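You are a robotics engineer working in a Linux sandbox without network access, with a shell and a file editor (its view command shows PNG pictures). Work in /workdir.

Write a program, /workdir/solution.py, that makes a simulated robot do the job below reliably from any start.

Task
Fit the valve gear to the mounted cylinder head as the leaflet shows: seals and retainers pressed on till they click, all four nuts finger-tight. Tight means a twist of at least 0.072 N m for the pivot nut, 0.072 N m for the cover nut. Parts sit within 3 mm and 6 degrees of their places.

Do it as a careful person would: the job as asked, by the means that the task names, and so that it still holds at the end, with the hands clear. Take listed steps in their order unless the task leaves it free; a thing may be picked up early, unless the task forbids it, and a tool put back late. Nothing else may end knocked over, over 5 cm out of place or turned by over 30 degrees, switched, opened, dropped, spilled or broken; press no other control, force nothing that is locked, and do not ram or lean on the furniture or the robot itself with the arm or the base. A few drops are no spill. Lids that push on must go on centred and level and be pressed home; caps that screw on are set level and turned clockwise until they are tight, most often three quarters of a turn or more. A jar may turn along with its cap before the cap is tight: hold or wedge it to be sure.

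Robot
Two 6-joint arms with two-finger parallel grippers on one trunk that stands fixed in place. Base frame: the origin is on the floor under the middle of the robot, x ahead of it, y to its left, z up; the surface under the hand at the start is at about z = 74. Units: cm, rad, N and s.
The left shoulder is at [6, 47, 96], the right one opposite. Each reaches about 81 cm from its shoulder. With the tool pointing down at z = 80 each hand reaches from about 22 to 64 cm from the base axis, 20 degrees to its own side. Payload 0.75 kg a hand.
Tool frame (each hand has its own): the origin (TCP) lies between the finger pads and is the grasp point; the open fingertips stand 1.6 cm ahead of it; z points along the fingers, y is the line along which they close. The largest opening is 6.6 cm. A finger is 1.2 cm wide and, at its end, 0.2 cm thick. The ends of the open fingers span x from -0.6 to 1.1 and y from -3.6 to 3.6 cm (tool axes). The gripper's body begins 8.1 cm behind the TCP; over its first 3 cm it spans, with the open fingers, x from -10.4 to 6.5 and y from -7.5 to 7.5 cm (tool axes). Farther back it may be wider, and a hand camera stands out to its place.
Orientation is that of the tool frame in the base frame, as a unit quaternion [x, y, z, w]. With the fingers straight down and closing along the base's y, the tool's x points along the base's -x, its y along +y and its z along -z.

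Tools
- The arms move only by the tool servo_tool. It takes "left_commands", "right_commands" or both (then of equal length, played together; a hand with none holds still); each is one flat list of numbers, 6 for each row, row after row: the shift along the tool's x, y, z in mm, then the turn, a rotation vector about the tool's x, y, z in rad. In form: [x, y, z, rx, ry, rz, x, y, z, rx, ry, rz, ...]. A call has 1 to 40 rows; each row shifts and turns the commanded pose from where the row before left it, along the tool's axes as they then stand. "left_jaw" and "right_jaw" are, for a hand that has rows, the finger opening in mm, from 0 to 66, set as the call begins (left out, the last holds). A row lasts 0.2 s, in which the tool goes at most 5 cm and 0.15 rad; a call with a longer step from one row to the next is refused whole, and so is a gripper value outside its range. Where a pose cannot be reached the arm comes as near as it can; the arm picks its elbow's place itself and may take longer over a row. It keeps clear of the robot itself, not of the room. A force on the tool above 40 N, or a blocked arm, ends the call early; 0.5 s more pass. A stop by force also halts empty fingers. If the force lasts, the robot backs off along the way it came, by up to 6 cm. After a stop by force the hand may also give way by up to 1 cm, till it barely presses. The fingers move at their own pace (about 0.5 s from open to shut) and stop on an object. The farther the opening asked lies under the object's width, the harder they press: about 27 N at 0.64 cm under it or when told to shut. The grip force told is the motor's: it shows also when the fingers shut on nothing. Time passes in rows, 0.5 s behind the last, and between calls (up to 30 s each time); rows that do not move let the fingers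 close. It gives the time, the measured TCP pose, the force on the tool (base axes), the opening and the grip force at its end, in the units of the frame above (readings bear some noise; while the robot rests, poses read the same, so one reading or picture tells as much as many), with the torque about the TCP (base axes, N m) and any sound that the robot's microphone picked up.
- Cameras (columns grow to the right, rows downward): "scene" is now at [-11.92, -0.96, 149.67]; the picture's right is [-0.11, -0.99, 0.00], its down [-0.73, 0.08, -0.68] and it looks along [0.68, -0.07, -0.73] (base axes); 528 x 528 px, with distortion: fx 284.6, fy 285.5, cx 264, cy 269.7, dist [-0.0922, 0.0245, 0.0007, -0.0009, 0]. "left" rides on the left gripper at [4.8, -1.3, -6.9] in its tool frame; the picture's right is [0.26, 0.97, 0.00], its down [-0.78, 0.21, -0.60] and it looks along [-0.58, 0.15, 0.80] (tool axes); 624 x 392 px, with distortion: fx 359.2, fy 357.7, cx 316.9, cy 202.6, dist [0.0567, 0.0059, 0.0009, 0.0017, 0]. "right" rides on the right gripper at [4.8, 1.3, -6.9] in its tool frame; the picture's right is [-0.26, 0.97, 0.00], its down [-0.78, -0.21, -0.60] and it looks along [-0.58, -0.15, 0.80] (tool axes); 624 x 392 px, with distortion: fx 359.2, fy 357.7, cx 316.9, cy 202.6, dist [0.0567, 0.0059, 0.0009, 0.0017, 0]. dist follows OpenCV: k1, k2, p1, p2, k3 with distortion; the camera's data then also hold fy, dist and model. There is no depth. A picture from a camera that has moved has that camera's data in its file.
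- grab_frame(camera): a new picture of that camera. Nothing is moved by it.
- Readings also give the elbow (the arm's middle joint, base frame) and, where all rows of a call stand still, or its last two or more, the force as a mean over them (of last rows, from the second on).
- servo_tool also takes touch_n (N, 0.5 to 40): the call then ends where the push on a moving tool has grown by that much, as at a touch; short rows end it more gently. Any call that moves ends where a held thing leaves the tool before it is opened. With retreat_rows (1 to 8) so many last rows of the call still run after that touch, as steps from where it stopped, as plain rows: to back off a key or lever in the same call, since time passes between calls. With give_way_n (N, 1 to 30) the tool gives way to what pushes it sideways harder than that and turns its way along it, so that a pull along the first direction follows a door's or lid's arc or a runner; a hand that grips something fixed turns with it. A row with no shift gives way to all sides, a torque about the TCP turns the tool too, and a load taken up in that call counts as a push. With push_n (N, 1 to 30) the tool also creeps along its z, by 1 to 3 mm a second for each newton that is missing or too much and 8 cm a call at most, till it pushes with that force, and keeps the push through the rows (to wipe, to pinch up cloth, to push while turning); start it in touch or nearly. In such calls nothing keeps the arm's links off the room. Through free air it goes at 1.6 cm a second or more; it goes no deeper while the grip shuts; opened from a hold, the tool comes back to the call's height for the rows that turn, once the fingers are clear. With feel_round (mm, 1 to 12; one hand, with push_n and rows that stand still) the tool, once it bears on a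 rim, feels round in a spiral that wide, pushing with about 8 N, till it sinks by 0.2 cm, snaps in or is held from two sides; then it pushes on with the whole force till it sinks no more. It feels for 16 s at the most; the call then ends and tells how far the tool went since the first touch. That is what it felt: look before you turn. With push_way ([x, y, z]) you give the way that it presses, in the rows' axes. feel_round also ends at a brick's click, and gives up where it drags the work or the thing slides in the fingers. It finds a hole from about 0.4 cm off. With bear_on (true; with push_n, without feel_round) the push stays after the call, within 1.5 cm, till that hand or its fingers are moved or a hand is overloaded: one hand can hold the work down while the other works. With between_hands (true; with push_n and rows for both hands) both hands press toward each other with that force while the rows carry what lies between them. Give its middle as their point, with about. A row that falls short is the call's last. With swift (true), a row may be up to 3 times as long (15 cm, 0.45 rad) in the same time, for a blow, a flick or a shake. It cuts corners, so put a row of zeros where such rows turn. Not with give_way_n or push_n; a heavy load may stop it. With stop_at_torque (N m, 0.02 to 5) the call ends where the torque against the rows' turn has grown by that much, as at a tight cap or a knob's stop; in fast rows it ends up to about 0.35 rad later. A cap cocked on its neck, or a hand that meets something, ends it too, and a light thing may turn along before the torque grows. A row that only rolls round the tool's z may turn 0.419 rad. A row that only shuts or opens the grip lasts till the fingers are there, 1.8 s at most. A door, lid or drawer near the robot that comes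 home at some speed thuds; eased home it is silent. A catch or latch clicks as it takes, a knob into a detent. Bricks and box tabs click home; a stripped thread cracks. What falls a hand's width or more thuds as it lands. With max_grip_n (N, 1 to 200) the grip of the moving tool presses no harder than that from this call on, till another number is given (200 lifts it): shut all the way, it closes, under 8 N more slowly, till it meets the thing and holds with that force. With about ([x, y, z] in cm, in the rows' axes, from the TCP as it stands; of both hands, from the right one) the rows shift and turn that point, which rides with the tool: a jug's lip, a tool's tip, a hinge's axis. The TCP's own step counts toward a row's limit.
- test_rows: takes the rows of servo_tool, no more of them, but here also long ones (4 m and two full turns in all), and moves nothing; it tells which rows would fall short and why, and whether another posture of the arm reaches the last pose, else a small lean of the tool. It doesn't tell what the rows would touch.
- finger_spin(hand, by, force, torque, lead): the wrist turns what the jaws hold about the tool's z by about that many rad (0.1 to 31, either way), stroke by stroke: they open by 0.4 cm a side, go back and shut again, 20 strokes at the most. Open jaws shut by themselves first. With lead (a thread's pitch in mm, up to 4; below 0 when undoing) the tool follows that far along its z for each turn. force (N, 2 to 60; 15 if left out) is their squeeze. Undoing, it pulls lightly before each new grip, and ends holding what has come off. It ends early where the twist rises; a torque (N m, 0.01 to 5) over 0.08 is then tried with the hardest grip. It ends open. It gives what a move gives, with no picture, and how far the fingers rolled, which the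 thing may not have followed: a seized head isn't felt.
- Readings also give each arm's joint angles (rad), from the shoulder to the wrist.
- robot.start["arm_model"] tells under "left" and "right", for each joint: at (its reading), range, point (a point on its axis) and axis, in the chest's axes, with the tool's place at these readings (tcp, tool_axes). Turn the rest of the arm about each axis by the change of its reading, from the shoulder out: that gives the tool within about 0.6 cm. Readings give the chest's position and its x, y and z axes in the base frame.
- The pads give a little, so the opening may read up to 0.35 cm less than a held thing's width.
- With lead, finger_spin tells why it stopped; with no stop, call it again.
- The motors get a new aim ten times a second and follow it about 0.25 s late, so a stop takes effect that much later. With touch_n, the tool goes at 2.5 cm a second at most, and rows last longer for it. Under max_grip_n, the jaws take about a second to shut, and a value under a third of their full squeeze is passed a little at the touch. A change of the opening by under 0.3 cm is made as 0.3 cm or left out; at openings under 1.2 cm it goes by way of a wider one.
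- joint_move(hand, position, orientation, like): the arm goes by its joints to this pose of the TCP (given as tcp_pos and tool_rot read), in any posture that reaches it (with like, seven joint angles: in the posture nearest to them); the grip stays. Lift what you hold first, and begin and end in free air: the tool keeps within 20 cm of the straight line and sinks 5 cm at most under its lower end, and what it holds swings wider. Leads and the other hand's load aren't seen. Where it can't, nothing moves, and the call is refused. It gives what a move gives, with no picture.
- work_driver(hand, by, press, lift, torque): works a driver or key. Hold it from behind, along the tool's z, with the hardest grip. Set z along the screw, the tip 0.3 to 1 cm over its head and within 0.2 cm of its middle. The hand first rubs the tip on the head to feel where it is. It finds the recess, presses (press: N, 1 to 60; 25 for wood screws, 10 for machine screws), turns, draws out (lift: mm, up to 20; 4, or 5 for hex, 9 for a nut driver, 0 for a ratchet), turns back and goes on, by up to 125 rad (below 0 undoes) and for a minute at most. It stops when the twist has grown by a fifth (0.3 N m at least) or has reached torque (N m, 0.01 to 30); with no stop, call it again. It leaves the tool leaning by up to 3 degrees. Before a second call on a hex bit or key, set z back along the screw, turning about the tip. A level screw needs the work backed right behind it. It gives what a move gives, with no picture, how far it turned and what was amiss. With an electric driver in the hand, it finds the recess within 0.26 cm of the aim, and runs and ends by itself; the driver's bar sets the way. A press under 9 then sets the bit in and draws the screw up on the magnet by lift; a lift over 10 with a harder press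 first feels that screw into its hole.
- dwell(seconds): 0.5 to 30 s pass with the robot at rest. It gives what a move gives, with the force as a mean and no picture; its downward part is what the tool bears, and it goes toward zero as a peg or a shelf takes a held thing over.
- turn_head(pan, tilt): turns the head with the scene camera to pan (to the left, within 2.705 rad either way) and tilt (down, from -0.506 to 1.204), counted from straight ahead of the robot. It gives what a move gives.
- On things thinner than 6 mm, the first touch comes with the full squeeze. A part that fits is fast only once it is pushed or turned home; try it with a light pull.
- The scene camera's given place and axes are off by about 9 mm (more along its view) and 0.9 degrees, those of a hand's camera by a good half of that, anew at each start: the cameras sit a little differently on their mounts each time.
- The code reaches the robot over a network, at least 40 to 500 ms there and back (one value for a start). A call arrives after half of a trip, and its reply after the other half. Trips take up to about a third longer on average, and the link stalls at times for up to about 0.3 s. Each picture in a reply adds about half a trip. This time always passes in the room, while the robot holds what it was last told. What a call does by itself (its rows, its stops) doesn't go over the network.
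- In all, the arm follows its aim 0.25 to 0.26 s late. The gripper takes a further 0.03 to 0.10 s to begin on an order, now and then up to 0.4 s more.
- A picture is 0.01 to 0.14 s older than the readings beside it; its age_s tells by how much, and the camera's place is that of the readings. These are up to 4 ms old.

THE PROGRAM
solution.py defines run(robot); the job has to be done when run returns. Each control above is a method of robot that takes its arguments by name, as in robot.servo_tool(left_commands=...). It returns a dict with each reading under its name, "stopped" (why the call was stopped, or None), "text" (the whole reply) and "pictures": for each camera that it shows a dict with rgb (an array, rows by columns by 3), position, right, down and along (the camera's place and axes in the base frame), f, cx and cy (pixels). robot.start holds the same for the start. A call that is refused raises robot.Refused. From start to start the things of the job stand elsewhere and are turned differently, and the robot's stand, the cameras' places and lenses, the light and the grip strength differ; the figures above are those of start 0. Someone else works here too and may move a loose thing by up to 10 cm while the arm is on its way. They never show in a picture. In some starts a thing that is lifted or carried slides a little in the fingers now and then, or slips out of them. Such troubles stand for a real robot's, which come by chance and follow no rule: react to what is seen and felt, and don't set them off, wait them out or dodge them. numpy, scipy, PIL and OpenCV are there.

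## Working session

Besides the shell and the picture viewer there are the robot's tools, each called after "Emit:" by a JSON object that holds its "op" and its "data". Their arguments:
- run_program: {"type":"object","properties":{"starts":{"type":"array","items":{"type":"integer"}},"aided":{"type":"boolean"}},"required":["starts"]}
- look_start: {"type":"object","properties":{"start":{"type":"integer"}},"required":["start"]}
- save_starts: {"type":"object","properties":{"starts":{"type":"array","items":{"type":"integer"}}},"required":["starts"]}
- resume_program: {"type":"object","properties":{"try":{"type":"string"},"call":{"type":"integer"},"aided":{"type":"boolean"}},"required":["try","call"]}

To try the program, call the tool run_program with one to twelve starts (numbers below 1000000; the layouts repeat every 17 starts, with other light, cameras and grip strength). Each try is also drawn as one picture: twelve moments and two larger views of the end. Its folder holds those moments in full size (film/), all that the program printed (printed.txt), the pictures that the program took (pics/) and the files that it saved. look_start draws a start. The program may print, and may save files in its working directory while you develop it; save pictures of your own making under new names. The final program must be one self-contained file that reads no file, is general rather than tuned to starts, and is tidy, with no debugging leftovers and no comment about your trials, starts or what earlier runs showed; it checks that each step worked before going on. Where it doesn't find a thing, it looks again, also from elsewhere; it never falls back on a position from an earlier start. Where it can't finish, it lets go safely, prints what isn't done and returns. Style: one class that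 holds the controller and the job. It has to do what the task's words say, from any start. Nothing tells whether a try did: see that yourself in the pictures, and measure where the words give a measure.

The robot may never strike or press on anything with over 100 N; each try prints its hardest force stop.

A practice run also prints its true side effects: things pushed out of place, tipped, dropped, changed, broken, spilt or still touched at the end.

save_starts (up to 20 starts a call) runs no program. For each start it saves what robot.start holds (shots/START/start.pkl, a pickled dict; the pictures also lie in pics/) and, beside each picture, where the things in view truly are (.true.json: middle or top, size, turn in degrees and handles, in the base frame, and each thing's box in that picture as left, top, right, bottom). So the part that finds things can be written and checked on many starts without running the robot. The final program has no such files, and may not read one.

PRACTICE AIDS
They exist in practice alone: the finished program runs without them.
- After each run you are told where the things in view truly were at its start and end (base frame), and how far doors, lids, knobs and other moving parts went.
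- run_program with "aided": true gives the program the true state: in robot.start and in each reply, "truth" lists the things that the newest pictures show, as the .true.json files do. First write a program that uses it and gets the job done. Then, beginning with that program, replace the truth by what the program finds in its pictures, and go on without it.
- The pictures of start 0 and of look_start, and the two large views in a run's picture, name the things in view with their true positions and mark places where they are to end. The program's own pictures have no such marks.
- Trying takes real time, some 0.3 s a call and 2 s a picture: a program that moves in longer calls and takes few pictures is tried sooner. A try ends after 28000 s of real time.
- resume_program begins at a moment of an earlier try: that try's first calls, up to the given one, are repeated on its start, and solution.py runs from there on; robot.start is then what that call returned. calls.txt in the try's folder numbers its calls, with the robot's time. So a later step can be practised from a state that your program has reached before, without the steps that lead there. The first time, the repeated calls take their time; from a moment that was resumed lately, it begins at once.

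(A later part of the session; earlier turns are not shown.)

View /workdir/runs/033_start19/film.png

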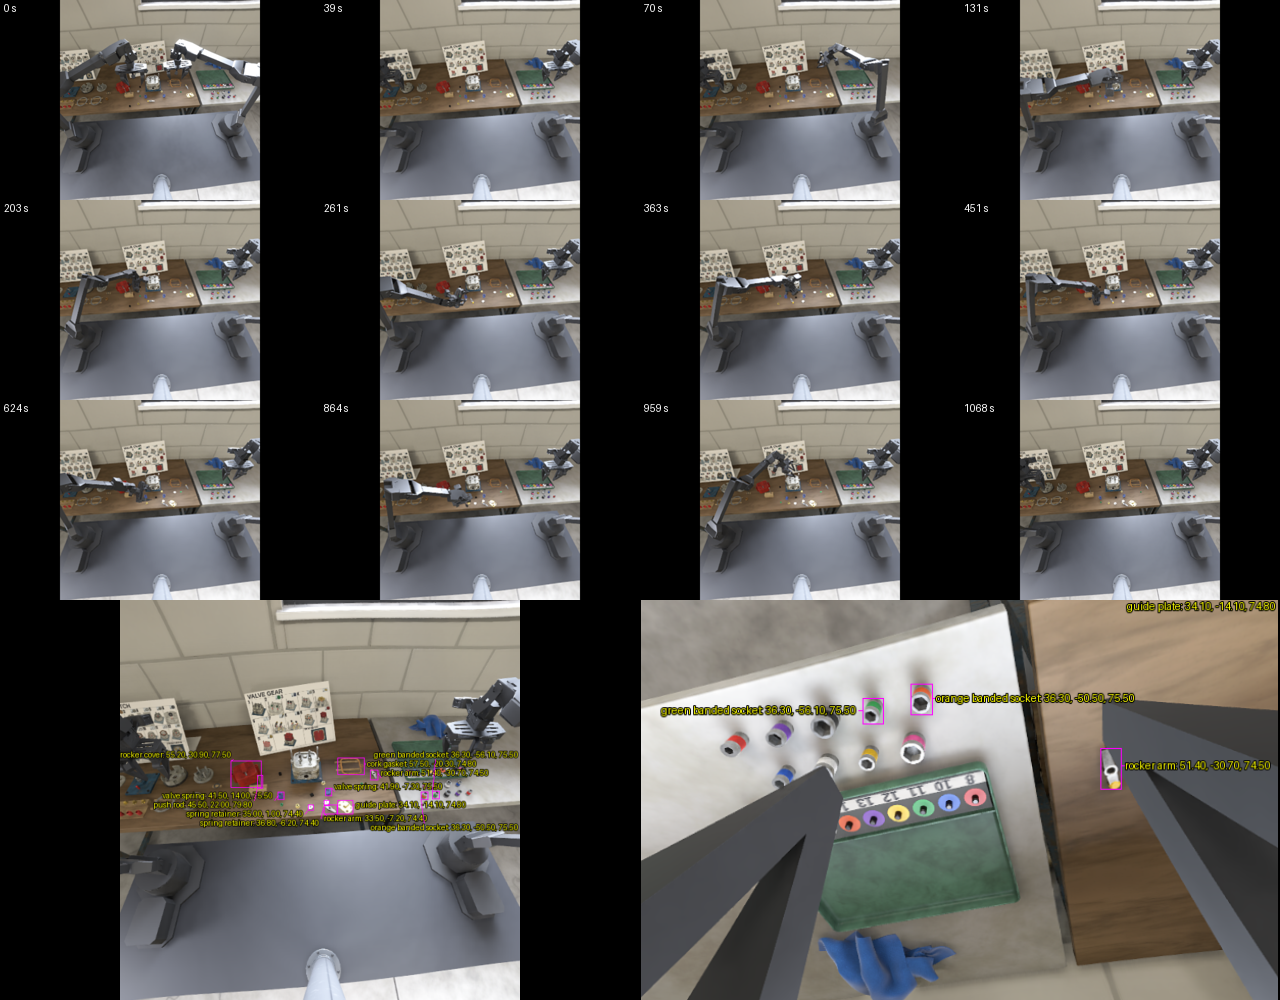

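```bash
cd /workdir; ls; wc -l src/*; cat dev/go.sh; cat src/a_geom.py src/b_view.py
```

```text
dev
pics
runs
shots
solution.py
src
start0
   192 src/a_geom.py
   209 src/b_view.py
   235 src/c_parts.py
    87 src/d_arm.py
   264 src/e_drive.py
   177 src/f_see.py
   460 src/g_plan.py
   363 src/h_act.py
   321 src/i_find.py
   119 src/j_job.py
  2427 total
#!/bin/sh
# usage: go.sh [resume] [upto]
printf "import os; os.environ['OMP_NUM_THREADS']=os.environ['OPENBLAS_NUM_THREADS']='1'\nexec(open('/workdir/dev/devjob.py').read())\ncv2.setNumThreads(1)\ndef run(robot): main(robot,'%s',%s)\n" "$1" "${2:-17}" > /workdir/solution.py
import collections
import functools
import itertools
import math

import cv2
import numpy as np
from scipy.spatial.transform import Rotation

TABLE = 74.0
UP = np.array([0.0, 0.0, 1.0])
DEG = math.pi / 180


class Record:
    """Named values that belong together."""

    def __init__(self, **values):
        vars(self).update(values)


# ------------------------------------------------------------------------------- poses

def turn(vector):
    return cv2.Rodrigues(np.asarray(vector, float))[0]


def turn_vector(matrix):
    return Rotation.from_matrix(matrix[:3, :3]).as_rotvec()


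def pose(place=(0, 0, 0), yaw=0.0, axes=None):
    out = np.eye(4)
    out[:3, :3] = turn([0, 0, yaw]) if axes is None else axes
    out[:3, 3] = place
    return out


def inv(a):
    return pose(-a[:3, :3].T @ a[:3, 3], axes=a[:3, :3].T)


def apply(a, points):
    return np.asarray(points, float) @ a[:3, :3].T + a[:3, 3]


def shifted(a, shift):
    return pose(a[:3, 3] + shift, axes=a[:3, :3])


def nudged(a, step):
    """The pose shifted by step[:3] and turned about its own origin by step[3:]."""
    return pose(a[:3, 3] + step[:3], axes=turn(step[3:]) @ a[:3, :3])


def step_between(a, b):
    return np.r_[b[:3, 3] - a[:3, 3], turn_vector(b[:3, :3] @ a[:3, :3].T)]


def blend(a, b, share):
    return nudged(a, step_between(a, b) * share)


def yaw_of(a):
    return math.atan2(a[1, 0] - a[0, 1], a[0, 0] + a[1, 1])


def lean_of(a):
    return math.acos(min(1.0, max(-1.0, a[2, 2])))


def wrap(angle, period=2 * math.pi):
    return (angle + period / 2) % period - period / 2


def unit(v):
    return v / np.maximum(np.linalg.norm(v, axis=-1, keepdims=True), 1e-12)


def norm(v):
    return float(np.linalg.norm(v))


def level(yaw):
    return np.array([math.cos(yaw), math.sin(yaw), 0.0])


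def bearing(v):
    return math.atan2(v[1], v[0])


# ------------------------------------------------------------------------------ shapes

def solid(low, high, holes=(), edges="lhs"):
    """The convex hull of two rings of corners, less its holes; low, high and side edges may be looked for."""
    low, high = np.array(low, float), np.array(high, float)
    corners = np.vstack([low, high])
    centre, after_low, after_high = corners.mean(0), np.roll(low, -1, 0), np.roll(high, -1, 0)
    normals = np.vstack([np.cross(after_high - low, high - after_low),
                         np.cross(low, after_low).sum(0), np.cross(high, after_high).sum(0)])
    spots = np.vstack([(low + after_high) / 2, low[0], high[0]])
    normals = unit(normals) * np.sign(np.sum(normals * (spots - centre), 1))[:, None]
    return Record(low=low, high=high, holes=list(holes), edges=edges, centre=centre, normals=normals,
                  radius=np.linalg.norm(corners - centre, axis=1).max(), offsets=np.sum(normals * spots, 1))


def edge_samples(body, gap, edges=None):
    """Rows of (point, step along the edge, the normals of the two faces that meet there)."""
    k, n, low, high, rows = len(body.low), body.normals, body.low, body.high, []
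    for i in range(k):
        j = (i + 1) % k
        for key, a, b, other in (("l", low[i], low[j], n[k]), ("h", high[i], high[j], n[k + 1]),
                                 ("s", low[i], high[i], n[i - 1])):
            if key in (edges or body.edges):
                count = int(norm(b - a) / gap + 0.613) or 1
                rows += [np.r_[a + (b - a) * (m + 0.5) / count, (b - a) / count, n[i], other] for m in range(count)]
    return rows + [row for hole in body.holes for row in edge_samples(hole, gap)]


def span(body, eye, rays, grow):
    """Where the rays enter and leave a solid's hull, as shares of their length."""
    room, rate = body.offsets + grow - body.normals @ eye, rays @ body.normals.T
    rate[np.abs(rate) < 1e-9] = 1e-9
    at = room / rate
    return np.where(rate < 0, at, -np.inf).max(1), np.where(rate > 0, at, np.inf).min(1)


def prism(outline, z0, z1, holes=(), edges="lhs", top=None):
    def ring(points, z):
        return np.c_[np.array(points, float), np.full(len(points), z)]
    cuts = [prism(hole, z0, z1, edges="lh") if isinstance(hole, np.ndarray) else hole for hole in holes]
    return solid(ring(outline, z0), ring(outline if top is None else top, z1), cuts, edges)


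def circle(radius, x=0.0, y=0.0, sides=20):
    angles = np.arange(sides) * 2 * math.pi / sides
    return np.c_[x + radius * np.cos(angles), y + radius * np.sin(angles)]


def post(radius, z0, z1, x=0.0, y=0.0, top=None, bore=0.0, edges="lhs"):
    holes = [circle(bore, x, y)] if bore else []
    return prism(circle(radius, x, y), z0, z1, holes, edges, None if top is None else circle(top, x, y))


def rounded(x0, x1, half, radius=0.0, steps=1):
    """The outline of a rectangle from x0 to x1 with its corners cut in so many steps."""
    points = []
    for quarter, (x, y) in enumerate(((x1 - radius, half - radius), (x0 + radius, half - radius),
                                      (x0 + radius, radius - half), (x1 - radius, radius - half))):
        angles = (quarter + np.linspace(0, 1, steps + 1 if radius else 1)) * math.pi / 2
        points += [(x + radius * math.cos(a), y + radius * math.sin(a)) for a in angles]
    return np.array(points)


def shape(solids, gap=0.15):
    """Solids in a frame of their own, with sample points along their edges."""
    rows = np.array([row for body in solids for row in edge_samples(body, gap)]).reshape(-1, 12)
    corners = np.vstack([np.vstack([body.low, body.high]) for body in solids])
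    centre = (corners.min(0) + corners.max(0)) / 2
    return Record(solids=solids, points=rows[:, :3], steps=rows[:, 3:6], first=rows[:, 6:9], second=rows[:, 9:],
                  crease=np.sum(rows[:, 6:9] * rows[:, 9:], 1) < 0.75, corners=corners, centre=centre,
                  radius=np.linalg.norm(corners - centre, axis=1).max())


def hides(form, eye, points, grow=-0.012):
    """Which of the points a shape hides from the eye."""
    rays = points - eye
    hidden, ways = np.zeros(len(points), bool), unit(rays)
    for body in form.solids:
        to = body.centre - eye
        near = np.flatnonzero(~hidden & (to @ to - (ways @ to) ** 2 < (body.radius + abs(grow)) ** 2))
        if len(near):
            enter, leave = span(body, eye, rays[near], grow)
            enter, leave = np.maximum(enter, 0), np.minimum(leave, 1)
            hit = enter < leave
            for hole in body.holes:
                first, last = span(hole, eye, rays[near], np.r_[np.full(len(hole.low), -grow), [abs(grow)] * 2])
                hit &= (first > enter + 1e-6) | (last < leave - 1e-6)
            hidden[near] = hit
    return hidden


def gap_to(form, points, limit=3.0):
    """Roughly how far the nearest of the points lies outside a shape (below zero inside), up to a limit."""
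    for body in form.solids:
        near = points[np.sum((points - body.centre) ** 2, 1) < (body.radius + max(limit, 0)) ** 2]
        if len(near):
            out = (near @ body.normals.T - body.offsets).max(1)
            for hole in body.holes:
                out = np.maximum(out, -(near @ hole.normals[:-2].T - hole.offsets[:-2]).max(1))
            limit = min(limit, out.min())
    return limit


# ---------------------------------------------------------------------------- pictures

def view_of(picture, upright=True):
    """A picture without distortion (a hand's is also turned upright) and its camera's pose."""
    rgb = np.asarray(picture["rgb"])
    height, width = rgb.shape[:2]
    f, centre = float(picture["f"]), np.array([picture["cx"], picture["cy"]], float)
    lens = np.array([[f, 0, centre[0]], [0, picture.get("fy", f), centre[1]], [0, 0, 1]])
    plain = np.array([[f, 0, centre[0]], [0, f, centre[1]], [0, 0, 1]])
    maps = cv2.initUndistortRectifyMap(lens, np.array(picture.get("dist", np.zeros(5)), float), None, plain,
                                       (width, height), cv2.CV_32FC1)
    axes = Rotation.from_matrix(np.array([picture["right"], picture["down"], picture["along"]]).T).as_matrix()
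    if upright:
        maps = [np.ascontiguousarray(m[::-1, ::-1]) for m in maps]
        centre, axes = np.array([width - 1, height - 1]) - centre, axes * [-1, -1, 1]
    rgb = cv2.remap(rgb.astype(np.float32), *maps, cv2.INTER_CUBIC, borderMode=cv2.BORDER_REPLICATE).clip(0, 255)
    valid = (maps[0] > 2) & (maps[0] < width - 3) & (maps[1] > 2) & (maps[1] < height - 3)
    place = pose(picture["position"], axes=axes)
    return Record(f=f, centre=centre, size=np.array([width, height]), rgb=rgb, valid=valid, read=place, pose=place,
                  smooth=cv2.GaussianBlur(rgb, (0, 0), 0.6), held=[], slopes=None)


def project(view, points):
    local = apply(inv(view.pose), points)
    return local[..., :2] / np.maximum(local[..., 2:], 0.3) * view.f + view.centre


def rays_of(view, pixels):
    flat = (np.asarray(pixels, float) - view.centre) / view.f
    return np.concatenate([flat, np.ones_like(flat[..., :1])], -1) @ view.pose[:3, :3].T


def on_plane(view, pixels, z):
    rays = rays_of(view, pixels)
    return view.pose[:3, 3] + rays * ((z - view.pose[2, 3]) / np.minimum(rays[..., 2:], -1e-3))


def colours(view, pixels):
    pixels = np.asarray(pixels, np.float32)
    grid = pixels.reshape(-1, pixels.shape[-2], 2)
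    out = cv2.remap(view.smooth, grid[..., 0], grid[..., 1], cv2.INTER_CUBIC, borderMode=cv2.BORDER_REPLICATE)
    return out.reshape(*pixels.shape[:-1], 3)


def sees(view, points, others=(), margin=0.06):
    """Which points lie in the picture, clear of the hand and of the other (shape, pose) pairs."""
    spots = np.round(project(view, points)).astype(int)
    seen = np.all((spots >= 0) & (spots < view.size), -1) & ((points - view.pose[:3, 3]) @ view.pose[:3, 2] > 1)
    seen[seen] = view.valid[spots[seen, 1], spots[seen, 0]]
    blockers = [(form, view.pose @ place, margin) for form, place in view.held]
    for form, place, grow in blockers + [(form, place, -0.012) for form, place in others]:
        back, index = inv(place), np.flatnonzero(seen)
        seen[index] = ~hides(form, apply(back, view.pose[:3, 3]), apply(back, points[index]), grow)
    return seen


def outline(view, form, place, others=(), margin=0.06):
    """The edges of a shape that a view shows, and how they move in it with the shape's pose."""
    to_eye = apply(inv(place), view.pose[:3, 3]) - form.points
    rim = np.sum(to_eye * form.first, 1) * np.sum(to_eye * form.second, 1) < 0
    index = np.flatnonzero(rim | form.crease)
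    index = index[sees(view, apply(place, form.points[index]), [(form, place), *others], margin)]
    points, steps = apply(place, form.points[index]), form.steps[index] @ place[:3, :3].T
    along = project(view, points + steps / 2) - project(view, points - steps / 2)
    weights = np.minimum(np.linalg.norm(along, axis=1) / 4, 1) * np.where(rim[index], 1.0, 0.6)
    normals = unit(along)[:, ::-1] * [1, -1]
    local = apply(inv(view.pose), points)
    rate = np.c_[normals, -np.sum(normals * local[:, :2], 1) / local[:, 2]] * view.f / local[:, 2:]
    rate = rate @ view.pose[:3, :3].T
    return Record(index=index, pixels=project(view, points), along=unit(along), normals=normals, weights=weights,
                  jacobian=np.c_[rate, np.cross(points - place[:3, 3], rate)])


def edges_near(view, edge, reach, keep=5):
    """For each sample of an outline, where the picture has edges along its normal, and how clear they are."""
    offsets = np.arange(-reach - 1, reach + 1.01, 0.5)
    lines = edge.pixels[:, None] + edge.normals[:, None] * offsets[:, None]
    profile = np.mean([colours(view, lines + edge.along[:, None] * side) for side in (-1.3, 0, 1.3)], 0)
    slope = np.linalg.norm(profile[:, 2:] - profile[:, :-2], axis=2)
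    left, mid, right = slope[:, :-2], slope[:, 1:-1], slope[:, 2:]
    clear = mid / (1.6 + 0.03 * profile[:, 2:-2].mean(2))
    clear = np.where((mid > left) & (mid >= right), clear ** 2 / (1 + clear ** 2), 0)
    spots = offsets[2:-2] + 0.25 * ((left - right) / np.minimum(left - 2 * mid + right, -1e-6)).clip(-1, 1)
    best = np.argsort(-mid * (clear > 0), 1)[:, :keep]
    strength = np.take_along_axis(mid, best, 1)
    return (np.take_along_axis(spots, best, 1),
            np.take_along_axis(clear, best, 1) * (strength / np.maximum(strength[:, :1], 1e-6)) ** 0.25)


def match(spots, clear, moved, width):
    """Each sample's share of belief in the edges near it, their mean offset, and its best agreement."""
    belief = clear * np.exp(-0.5 * ((spots - moved[..., None]) / width) ** 2)
    total = belief.sum(-1)
    return total / (total + 0.25), np.sum(belief * spots, -1) / (total + 1e-12), belief.max(-1)


def fit(view, form, prior, spread, others=(), reach=8.0, start=None, tries=24, margin=0.06):
    """A shape's pose as a picture shows it, kept near a prior pose by the given spreads."""
    spread = np.asarray(spread, float)
    cover = np.diag(spread ** 2) if spread.ndim == 1 else spread
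    stiffness, place = np.linalg.inv(cover), prior if start is None else start
    for width_of_search in (reach, min(reach, 4.0), 2.5):
        edge = outline(view, form, place, others, margin)
        length = edge.weights.sum()
        if length < 3:
            return Record(pose=prior, measured=prior, score=0.0, length=0.0, info=np.zeros((6, 6)), surprise=0.0)
        spots, clear = edges_near(view, edge, width_of_search + 1)
        jacobian, home = edge.jacobian, step_between(place, prior)
        weights = edge.weights * min(0.6, 60 / length)
        motion = jacobian.T @ (jacobian * edge.weights[:, None]) / length
        root = np.linalg.cholesky(np.linalg.inv(stiffness + motion * 10 / width_of_search ** 2))
        steps = np.vstack([np.zeros(6), np.random.default_rng(0).normal(size=(tries - 1, 6)) @ root.T])
        for width in np.repeat(np.geomspace(max(width_of_search / 3.5, 0.9), 0.7, 5), 2):
            share, target, _ = match(spots, clear, steps @ jacobian.T, width)
            weighted = jacobian * (share * weights / width ** 2)[..., None]
            info = weighted.transpose(0, 2, 1) @ jacobian
            pull = np.einsum("hni,hn->hi", weighted, target) + stiffness @ home
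            steps = np.linalg.solve(info + stiffness, pull[..., None])[..., 0]
        agree = match(spots, clear, steps @ jacobian.T, 0.9)[2]
        best = np.argmax(agree @ weights - 0.25 * np.sum((steps - home) @ stiffness * (steps - home), 1))
        place, tries = nudged(place, steps[best]), 1
    away = step_between(prior, place)
    unbiased = nudged(place, np.linalg.solve(info[best] + 0.3 * stiffness, stiffness @ away))
    return Record(pose=place, measured=unbiased, score=float(agree[best] @ edge.weights / length), length=length,
                  info=info[best], surprise=math.sqrt(away @ stiffness @ away))


def slopes_of(view):
    """At half size, how clearly the picture has an edge at each pixel, for eight directions."""
    if view.slopes is None:
        across, down = (cv2.Sobel(view.smooth, cv2.CV_32F, *order, scale=1 / 8) for order in ((1, 0), (0, 1)))
        floor, view.slopes = 2.5 + 0.04 * view.smooth.mean(2), []
        for angle in np.arange(8) * math.pi / 8:
            normal = np.sum((across * math.cos(angle) + down * math.sin(angle)) ** 2, 2)
            skew = np.sum((down * math.cos(angle) - across * math.sin(angle)) ** 2, 2)
            slope = cv2.dilate(normal / (normal + 6 * skew + floor ** 2), np.ones((3, 3)))
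            slope = cv2.GaussianBlur(slope, (0, 0), 1.2)
            view.slopes.append(cv2.resize(slope - cv2.blur(slope, (21, 21)) * 0.7, None, fx=0.5, fy=0.5,
                                          interpolation=cv2.INTER_AREA))
    return view.slopes


def sweep(view, form, places, reach, others=(), keep=4):
    """The poses, each shifted across the view by up to reach pixels, at which the edges agree best."""
    half, found, out = int(reach / 2) + 1, [], []
    padded = [np.pad(slope, half + 1) for slope in slopes_of(view)]
    for place in places:
        edge = outline(view, form, place, others)
        total = np.zeros((2 * half + 1, 2 * half + 1), np.float32)
        bins = np.round(np.arctan2(edge.normals[:, 1], edge.normals[:, 0]) * 8 / math.pi).astype(int) % 8
        for (u, v), k, weight in zip(np.round((edge.pixels - 0.5) / 2).astype(int) + 1, bins, edge.weights):
            total += padded[k][v:v + 2 * half + 1, u:u + 2 * half + 1] * weight
        total /= edge.weights.sum() + 5
        peaks = np.argwhere(total == cv2.dilate(total, np.ones((5, 5))))
        for v, u in peaks[np.argsort(-total[peaks[:, 0], peaks[:, 1]])[:2]]:
            found.append((total[v, u], place, 2.0 * np.array([u - half, v - half])))
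    for _, place, shift in sorted(found, key=lambda item: -item[0])[:keep]:
        eye, middle = view.pose[:3, 3], apply(place, form.centre)
        swing = turn(np.cross(unit(middle - eye), unit(rays_of(view, project(view, middle) + shift))))
        out.append(pose(eye - swing @ eye, axes=swing) @ place)
    return out


def mask_of(view, form, place, grow=0.0):
    """The pixels that a shape covers."""
    mask, corners = np.zeros(view.valid.shape, bool), project(view, apply(place, form.corners))
    pad = 2 + grow * view.f / max(norm(apply(place, form.centre) - view.pose[:3, 3]) - form.radius, 3)
    (u0, v0), (u1, v1) = (np.clip(p, 0, view.size).astype(int) for p in (corners.min(0) - pad, corners.max(0) + pad))
    if u1 > u0 and v1 > v0:
        step = 2 if form.radius > 4 else 1
        pixels = np.stack(np.meshgrid(np.arange(u0, u1, step), np.arange(v0, v1, step)), -1)
        eye, back = view.pose[:3, 3], inv(place)
        hit = hides(form, apply(back, eye), apply(back, eye + 99 * rays_of(view, pixels.reshape(-1, 2))), grow)
        mask[v0:v1, u0:u1] = np.kron(hit.reshape(pixels.shape[:2]), np.ones((step, step), bool))[:v1 - v0, :u1 - u0]
    return mask


def explained(view, edge, region):
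    """The share of the picture's edges within a region that lie on an outline."""
    across, down = (cv2.Sobel(view.smooth, cv2.CV_32F, *order, scale=1 / 8) for order in ((1, 0), (0, 1)))
    slope = np.sum(across ** 2 + down ** 2, 2) / (1.6 + 0.03 * view.smooth.mean(2)) ** 2
    clear, lines = (slope / (1 + slope)) ** 2 * region, np.zeros(region.shape, np.uint8)
    half = edge.along * (4.7 * edge.weights[:, None]).clip(0.7, 2.8)
    cv2.polylines(lines, list(np.round(np.stack([edge.pixels - half, edge.pixels + half], 1)).astype(np.int32)), False, 1, 5)
    return clear[lines > 0].sum() / (clear.sum() + 1e-6)


def hues_of(rgb, against):
    """Greenness, blueness and brightness of colours against another."""
    logs = np.log((rgb + 8) / (against + 8))
    blue = logs[..., 2] - logs[..., 0]
    return logs[..., 1] - logs[..., 0] - 0.38 * blue, blue, logs.mean(-1)


def tints_of(view, bench):
    """For each tint, the pixels that have it, given roughly the bench's colour in this picture."""
    green, blue, _ = hues_of(view.smooth, bench)
    plain = np.where((view.open & (np.abs(green) < 0.07) & (np.abs(blue) < 0.3))[..., None], view.smooth, bench)
    hues = hues_of(view.smooth, cv2.medianBlur(np.round(plain).astype(np.uint8), 91).astype(np.float32))
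    tints = {name: np.all([(value > low) & (value < high) for value, (low, high) in zip(hues, ranges)], 0)
             for name, ranges in TINTS.items()}
    tints["brass"] |= view.smooth.min(2) > 235
    return tints


def swell(mask, pixels):
    return cv2.dilate(mask.astype(np.uint8), cv2.getStructuringElement(cv2.MORPH_ELLIPSE, (2 * pixels + 1,) * 2)) > 0
```

```bash
cd /workdir; cat src/c_parts.py src/d_arm.py
```

```text
# ------------------------------------------------------------ the hand, the head, the parts

def box(x0, x1, half, z0, z1, y=0.0, edges="lhs"):
    return prism(rounded(x0, x1, half) + [0, y], z0, z1, edges=edges)


def slab(first, second, edges="lhs"):
    """A bar along x between two cross sections, each (x, half width, bottom, top)."""
    return solid(*([(x, w, z0), (x, -w, z0), (x, -w, z1), (x, w, z1)] for x, w, z0, z1 in (first, second)), edges=edges)


@functools.lru_cache(maxsize=200)
def fingers_form(opening, whole=False):
    """What a hand's camera sees of the fingers at an opening, in the tool's frame; whole, all of the hand."""
    sections = [(1.6, -0.56, 0.56, 0.0, 0.16), (-2.6, -0.58, 1.43, 0.4, 2.0), (-4.3, -1.1, 2.5, 0.45, 3.0),
                (-8.1, -1.5, 2.5, 0.45, 3.2)]
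    if whole:
        sections[1:] = [(0.8, -0.63, 0.7, 0.05, 0.45), (-4.0, -2.22, 1.8, 0.45, 2.4), (-4.6, -2.4, 2.5, 0.45, 3.0),
                        (-8.1, -2.8, 2.5, 0.45, 3.2)]
    solids = []
    for side in (1, -1):
        rings = [[(x, side * (opening / 2 + y), z) for x, y in ((x0, y0), (x1, y0), (x1, y1), (x0, y1))]
                 for z, x0, x1, y0, y1 in sections]
        solids += [solid(rings[k], rings[k + 1], edges="" if k else "ls") for k in range(len(rings) - 1)]
    if whole:
        solids += [box(-2.9, 2.6, 7.6, -11.1, -8.1), box(2.6, 6.5, 2.4, -9.3, -6.5), box(-10.4, -1.8, 3.5, -14.5, -10.2),
                   box(-2.8, 2.8, 2.9, -22, -11.1)]
    return shape(solids, 0.12)


def head_form():
    """The cylinder head; x points to its back, and its origin lies on the table under the cover studs."""
    wall = rounded(-5.01, 5.01, 5.11, 2.02, 3)
    solids = [box(-6.05, 6.85, 7.45, 0, 0.95), prism(rounded(-5.61, 5.83, 6.11, 2.43, 3), 0.95, 7.27, edges="h"),
              prism(wall, 7.7, 8.3, [post(0.42, 7.7, 8.3, 2.8, y, edges="h") for y in (2.2, -2.2)], edges="l"),
              prism(wall, 8.3, 9.3, [rounded(-4.39, 4.39, 4.49, 1.46, 3)], edges="hs"), post(0.84, 8.3, 9.3, 2.4)]
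    for side in (1, -1):
        solids += [post(0.9, 7.7, 9.3, 0, 5.7 * side), post(0.8, 8.3, 8.6, -2.3, 2.2 * side),
                   post(0.85, 8.3, 9.3, 0.4, 2.2 * side), post(0.52, 9.3, 12.14, 0.4, 2.2 * side),
                   post(0.32, 8.6, 11.06, -2.3, 2.2 * side), post(0.36, 9.3, 15.0, 0, 5.7 * side, edges="ls")]
        for x, y, radius, low, high, top in ((0, 5.7, 0.39, 15.0, 16.0, 0.31), (0.4, 2.2, 0.38, 12.14, 14.0, 0.3),
                                             (-2.3, 2.2, 0.26, 11.06, 12.3, 0.18)):
            solids += [post(radius, low, high - 0.1, x, y * side, edges="s"),
                       post(radius, high - 0.1, high, x, y * side, top, edges="hs")]
        solids += [prism(circle(0.55, x, 6.5 * side, 6), 0.95, 1.33) for x in (-5.07, 5.92)]
    return shape(solids, 0.2)


def stand_form(rods=()):
    """The wooden stand, with push rods in the holes at these y."""
    return shape([box(-1.5, 1.5, 4.0, 0, 3.0)] + [post(0.3, 3.0, 11.15, 0, y) for y in rods], 0.2)


def part_forms():
    """Each part stands on its origin, turned as it goes on the head."""
    holes = [circle(radius, x, y) for y in (2.2, -2.2) for radius, x in ((0.586, 0), (0.352, 2.4))]
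    rim, pipe = rounded(-5.0, 5.0, 5.1, 2.0, 3), circle(0.4, 0, 6.28, 12)
    return {
        "seal": shape([post(0.645, 0, 0.9, bore=0.345)]),
        "spring": shape([post(1.125, 0, 3.0, bore=0.85)]),
        "retainer": shape([post(1.18, 0.45, 0.9, bore=0.3), post(0.8, 0, 0.45, bore=0.3)]),
        "plate": shape([prism(rounded(-1.05, 3.27, 3.3, 0.8), 0, 0.2, holes, "hs"), box(0.44, 2.77, 0.67, 0.2, 1.55)], 0.12),
        "rod": shape([post(0.3, 0.15, 10.75)], 0.2),
        "rocker": shape([post(0.85, 0, 0.89, bore=0.52), post(0.715, 0.28, 0.745, 2.4),
                         slab((-0.5, 0.67, 0.25, 0.86), (-3.21, 0.4, 0.26, 0.735), "hs"),
                         slab((0.5, 0.66, 0.25, 0.86), (2.4, 0.6, 0.38, 0.78), "s"),
                         post(0.715, 0.745, 1.0, 2.4, top=0.46, edges="hs"), post(0.7, 0, 0.28, 2.4, bore=0.42, edges="ls")], 0.1),
        "pivot nut": shape([prism(circle(0.81, sides=6), 0, 1.2, [circle(0.405)])], 0.1),
        "gasket": shape([prism(rim, 0, 0.2, [rounded(-4.315, 4.315, 4.42, 1.37, 3)])]
                        + [post(0.89, 0, 0.2, 0, y, bore=0.455) for y in (5.7, -5.7)], 0.2),
        "cover": shape([prism(rim, 0, 5.17), prism(rim, 5.17, 5.59, edges="hs", top=rounded(-4.54, 4.54, 4.63, 1.55, 3)),
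                        box(-2.87, 2.87, 0.89, 5.59, 7.0),
                        solid(np.c_[np.full(12, 2.87), pipe], np.c_[np.full(12, 4.3), pipe], edges="hs")]
                       + [post(0.9, 0, 5.5, 0, y, bore=0.42) for y in (5.7, -5.7)], 0.2),
        "cover nut": shape([prism(circle(0.755, sides=6), 0.12, 1.0, [circle(0.405)]), post(0.9, 0, 0.12, bore=0.405)], 0.1),
        "stand": stand_form(),
        "rack": stand_form((2, -2)),
        "sticks": shape([box(x - 0.4, x + 0.4, 5.92, 0, 0.8) for x in (-2.68, 2.68)], 0.2),
        "leaflet": shape([prism(rounded(-9.65, -9.4, 21), 0, 26.5, top=rounded(5.0, 5.25, 21))], 1.0),
        "head": head_form()}


def cloud_of(form, gap=0.3):
    """Points all over a shape's sides and tops, for keeping the hand clear of it."""
    points = []
    for body in form.solids:
        step = gap * (5 if body.radius > 20 else 1.6 if body.radius > 6 else 1)
        points += [row[:3] for row in edge_samples(body, gap, "lh")]
        after_low, after_high, lid = np.roll(body.low, -1, 0), np.roll(body.high, -1, 0), body.high.mean(0)
        for a, b, c, d in zip(body.low, after_low, body.high, after_high):
            across = np.linspace(0, 1, int(norm(b - a) / step) + 1, endpoint=False)[:, None]
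            low, high = a + (b - a) * across, c + (d - c) * across
            side = [low + (high - low) * share for share in np.linspace(0, 1, int(norm(c - a) / step) + 2)]
            top = [high + (lid - high) * share for share in np.linspace(0, 1, int(norm(lid - c) / step) + 2)]
            spots = np.vstack(side + top)
            for hole in body.holes:
                spots = spots[(spots @ hole.normals[:-2].T - hole.offsets[:-2]).max(1) > 0]
            points += list(spots)
    points = np.array(points)
    return points[np.unique(np.round(points / (0.6 * gap)), axis=0, return_index=True)[1]]


# The turn after which a thing looks the same; 0 for a round one.
PERIOD = {name: angle * DEG for angle, names in ((0, ("seal", "spring", "retainer", "rod")), (60, ("pivot nut", "cover nut")),
                                                 (180, ("gasket", "stand", "sticks")),
                                                 (360, ("plate", "rocker", "cover", "rack", "head", "leaflet")))
          for name in names}

# The turns about its x axis, in degrees, after which a part that has toppled comes to rest.
TOPPLED = {"seal": (90,), "spring": (90,), "retainer": (180,), "plate": (180, 153, -153), "rod": (90,),
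           "rocker": (90, -90, 180), "pivot nut": (90,), "cover nut": (180, 105)}
TWO_ENDED = ("seal", "spring", "rod", "pivot nut")


def stances_of(name, form, toppled):
    """The poses in which a thing can lie on the bench, with its middle over the origin."""
    stances = []
    for angle in (0,) * (name != "rod") + TOPPLED.get(name, ()) * toppled:
        axes = turn([angle * DEG, 0, 0])
        height = 0.5 * (name == "gasket") - (form.corners @ axes[2]).min()
        stances.append(pose([*-(axes @ form.centre)[:2], height], axes=axes))
    return stances


def middle_of(thing):
    return apply(thing.pose, thing.form.centre)


def has_toppled(thing):
    return not thing.seat and lean_of(thing.pose) > 1


def grips_of(name):
    """Where a part is taken: (x, y, height of the fingertips, heading of the hand, width, cost)."""
    both = (0, math.pi)
    if name == "plate":
        along = [(1.6, 0.7, 0, 0.0), (1.6, 0.7, math.pi, 0.0), (2.55, 0.9, 0, 0.3), (2.85, 1.2, 0, 1.0)]
        across = [(0.0, 0.7, 0.0), (0.55, 1.15, 1.0)]
        return ([(x, 0, z, way, 1.34, cost) for x, z, way, cost in along]
                + [(1.6, y * side, z, side * math.pi / 2, 2.33, cost) for y, z, cost in across for side in (1, -1)])
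    if name == "rocker":
        return [(0, 0, 0.22, way, 1.7, 0.0) for way in both]
    if name == "gasket":
        corners = [(side * 3.0 + 1.6 * math.cos(a), -3.1 + 1.6 * math.sin(a), a + math.pi / 2)
                   for side, angles in ((1, (-15, -45, -75)), (-1, (-105, -135, -165))) for a in np.array(angles) * DEG]
        sides = [(x, -4.76, 0.0) for x in (-2.3, 2.3)] + [(-4.66, y, math.pi / 2) for y in (-2.3, 0, 2.3)]
        return [(x, y, -0.1, heading + way, 0.67, cost) for spots, cost in ((sides, 0.0), (corners, 0.4))
                for x, y, heading in spots for way in both]
    if name == "cover":
        return [(x, 0, 6.1, way, 2.2, 0.3 * abs(x)) for x in (-1.8, 0, 1.8) for way in both]
    height, width = {"seal": (0.25, 1.3), "spring": (1.9, 2.3), "retainer": (0.28, 2.4), "rod": (9.0, 0.6),
                     "pivot nut": (0.35, 1.4), "cover nut": (0.42, 1.3)}[name]
    return [(0, 0, height, 30 * DEG, width, 0.0)]


def pinches_of(name):
    """Where a toppled part can be pinched: (point, the line along which the fingers close, width)."""
    if name == "rocker":
        return [([0, 0, 0.45], level(math.pi / 2), 1.7), ([0, 0, 0.45], UP, 0.9)]
    if name == "plate":
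        return [([1.11, 0, 0.1], level(0), 4.3)]
    height, width = {"seal": (0.45, 1.3), "spring": (1.5, 2.3), "retainer": (0.68, 2.4), "pivot nut": (0.6, 1.6),
                     "cover nut": (0.45, 1.65)}[name]
    return [([0, 0, height], level(angle * DEG), width) for angle in range(0, 180, 20)]


def hand_pose(spot, heading, tilt, over):
    """The tool's pose with its fingertips at the spot."""
    axes = tool_axes(heading, tilt, over)
    return pose(np.array(spot, float) - 1.6 * axes[:, 2], axes=axes)


def pressing_pose(spot, head, axes, z):
    """The tool's pose with its fingertips' lowest corners on a part that stands at this height over its seat."""
    corner = np.array([np.clip(-4 * axes[2, 0], -0.5, 0.5), 0, 1.6])
    return pose(apply(head, [*spot.place[:2, 3], z + PRESSED[spot.name][0]]) - axes @ corner, axes=axes)


def stroke_pose(spot, head, z, heading, tilt, over):
    """The tool's pose for turning a nut that stands at z: low on its flats, yet clear of what lies under them."""
    floor = spot.place[2, 3] if spot.name == "pivot nut" else z
    middle = apply(head, [*spot.place[:2, 3], max(z + 0.2, floor + 0.42 + 0.35 * math.sin(tilt))])
    return hand_pose(middle + 0.4 * math.sin(tilt) * level(heading), heading, tilt, over)


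def seat(name, base, x, y, z, gates, leave, sway=0.0):
    """A part's place on a base, the heights at which it meets a stud's tip, a step or a hole, and where to let go.

    Where the camera cannot line the part up well, the hand sways by so much on the way down.
    """
    return Record(name=name, base=base, place=pose([x, y, z]), gates=gates, entry=gates[0], leave=leave, sway=sway,
                  period=0 if "nut" in name else PERIOD[name], part=None, efforts=0, done=False)


def assembly(head):
    """The leaflet's seats in their order."""
    pair, one = (2.2, -2.2), (0,)
    steps = [("seal", -2.3, pair, 8.9, [12.3], 11.7), ("spring", -2.3, pair, 8.4, [12.3], 8.9),
             ("retainer", -2.3, pair, 11.1, [12.3], 11.7), ("plate", 0.4, one, 9.3, [14.0, 12.14], 9.6),
             ("rod", 2.8, pair, 1.5, [9.5, 8.4], 2.0), ("rocker", 0.4, pair, 12.14, [14.0], 12.3),
             ("pivot nut", 0.4, pair, 13.05, [14.0], 13.8), ("gasket", 0, one, 9.3, [16.0], 9.6, 0.17),
             ("cover", 0, one, 9.5, [16.0], 9.7), ("cover nut", 0, (5.7, -5.7), 15.1, [16.0], 15.8)]
    return [seat(name, head, x, y, *heights) for name, x, ys, *heights in steps for y in ys]


SQUEEZE = {"gasket": 6.0}
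PITCH = 0.125

# The parts that click home: their height, and the opening at which both fingertips stand on them.
PRESSED = {"seal": (0.9, 0.92), "retainer": (0.9, 1.3)}

# Each tint's range of greenness, blueness and brightness against the bench.
TINTS = {"green": ((0.22, 9), (0.2, 9), (-9, 9)), "blue": ((-0.25, 0.2), (0.68, 9), (-9, 9)),
         "red": ((-9, -0.2), (-9, 9), (-9, 9)), "brass": ((0.075, 0.3), (-9, 0.5), (-0.9, 9)),
         "steel": ((-0.05, 0.07), (0.17, 0.7), (-0.9, 9)), "black": ((-0.12, 0.15), (-0.1, 0.7), (-9, -0.7)),
         "cork": ((-0.06, 0.1), (-0.6, -0.04), (0.1, 9)), "wood": ((-0.04, 0.09), (-0.15, 0.17), (0.1, 9)),
         "bench": ((-0.05, 0.05), (-0.17, 0.17), (-0.8, 0.35))}

# What can be found on the bench: its tint, the least share of it that has the tint, and how well its edges usually fit.
LOOKS = {"cover": ("red", 0.5, 0.68), "gasket": ("cork", 0.25, 0.88), "sticks": ("wood", 0.3, 0.8),
         "rack": ("wood", 0.25, 0.68), "plate": ("brass", 0.5, 0.87), "rocker": ("steel", 0.35, 0.69),
         "spring": ("blue", 0.4, 0.77), "retainer": ("steel", 0.7, 0.73), "cover nut": ("brass", 0.3, 0.77),
         "pivot nut": ("black", 0.18, 0.86), "seal": ("green", 0.3, 0.79), "rod": ("steel", 0.4, 0.8)}
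SURE = 0.72
BIG = ("cover", "gasket", "sticks", "rack")
SMALL = [name for name in LOOKS if name not in BIG]

# The solids, with their tints, that tell which way round a thing lies.
MARKS = {"cover": [(3, "steel")], "rocker": [(4, "brass")], "gasket": [(1, "cork"), (2, "cork")]}


def usual_score(name):
    return LOOKS[name][2] if name in LOOKS else 0.68


# -------------------------------------------------------------------------- kinematics

JOINTS = [0, 1, 3, 4, 5, 6]


def about_y(angle):
    c, s = math.cos(angle), math.sin(angle)
    return np.array([[c, 0, s], [0, 1, 0], [-s, 0, c]])


def about_z(angle):
    c, s = math.cos(angle), math.sin(angle)
    return np.array([[c, -s, 0], [s, c, 0], [0, 0, 1]])


def links_of(model, chest):
    """An arm's measures, from the robot's own model of it."""
    at, points = np.array(model["at"])[JOINTS], np.array(model["point"])[JOINTS] + chest
    side = np.sign(model["axis"][0][2])
    upper = about_y(-at[1]) @ about_z(-side * at[0]) @ (points[2] - points[1])
    return Record(shoulder=points[1], upper=upper * [1, 0, 1], fore=norm(points[4] - points[2]),
                  hand=norm(model["tcp"] + chest - points[4]), signs=np.array([side, 1, 1, side, 1, side]),
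                  limits=np.array(model["range"])[JOINTS])


def forward(links, q, full=False):
    """The tool's pose at these joint angles; in full, also a point on each joint's axis, and the axes."""
    waist = about_z(q[0])
    fore = waist @ about_y(q[1] + q[2])
    rolled = fore @ about_z(q[3])
    axes = rolled @ about_y(q[4]) @ about_z(q[5])
    elbow = links.shoulder + waist @ about_y(q[1]) @ links.upper
    wrist = elbow + fore[:, 2] * links.fore
    tool = pose(wrist + axes[:, 2] * links.hand, axes=axes)
    if not full:
        return tool
    return (tool, np.array([links.shoulder, links.shoulder, elbow, wrist, wrist, wrist]),
            np.array([UP, waist[:, 1], waist[:, 1], fore[:, 2], rolled[:, 1], axes[:, 2]]))


def jacobian_of(links, q):
    tool, points, axes = forward(links, q, True)
    return np.vstack([np.cross(axes, tool[:3, 3] - points).T, axes.T])


def inverse(links, tool, bend=1):
    """The joint angles for a tool pose, with the wrist bent this way, or None out of reach."""
    wrist = tool[:3, 3] - tool[:3, 2] * links.hand - links.shoulder
    upper, fore, distance = norm(links.upper), links.fore, norm(wrist)
    if not 12 < distance < upper + fore:
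        return None
    crook = math.atan2(links.upper[0], links.upper[2])
    lift = math.acos((distance ** 2 + upper ** 2 - fore ** 2) / (2 * distance * upper))
    a, b = bearing(wrist), math.acos(wrist[2] / distance) - lift - crook
    c = math.acos((distance ** 2 - upper ** 2 - fore ** 2) / (2 * upper * fore)) + crook
    rest = (about_z(a) @ about_y(b + c)).T @ tool[:3, :3]
    return np.array([a, b, c, math.atan2(bend * rest[1, 2], bend * rest[0, 2]), bend * lean_of(rest),
                     math.atan2(bend * rest[2, 1], -bend * rest[2, 0])])


def weight_on(links, q):
    """Roughly the torque (N m) that the arm's own weight puts on each joint."""
    tool, points, axes = forward(links, q, True)
    masses = [(0.8, (points[1] + points[2]) / 2, 2), (0.9, (points[2] + 2 * points[3]) / 3, 3),
              (0.9, apply(tool, [-1, 0, -10]), 6)]
    return sum(np.sum(axes * np.cross(middle - points, -0.098 * mass * UP), 1) * (np.arange(6) < count)
               for mass, middle, count in masses)


def tool_axes(heading, tilt, over):
    """The fingers down and tilted toward the heading, with the camera over them or under them."""
    return about_z(heading) @ about_y(math.pi - tilt) @ about_z(math.pi * over)


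def carried_to(point, origin):
    """How a small shift and turn about the origin moves a pose that lies at the point."""
    out = np.eye(6)
    out[:3, 3:] = np.cross(np.eye(3), point - origin).T
    return out


def spread_along(axes, spread):
    """The covariance, in base axes, of shifts and turns with these spreads along the given axes."""
    both = np.kron(np.eye(2), axes[:3, :3]) * spread
    return both @ both.T
```

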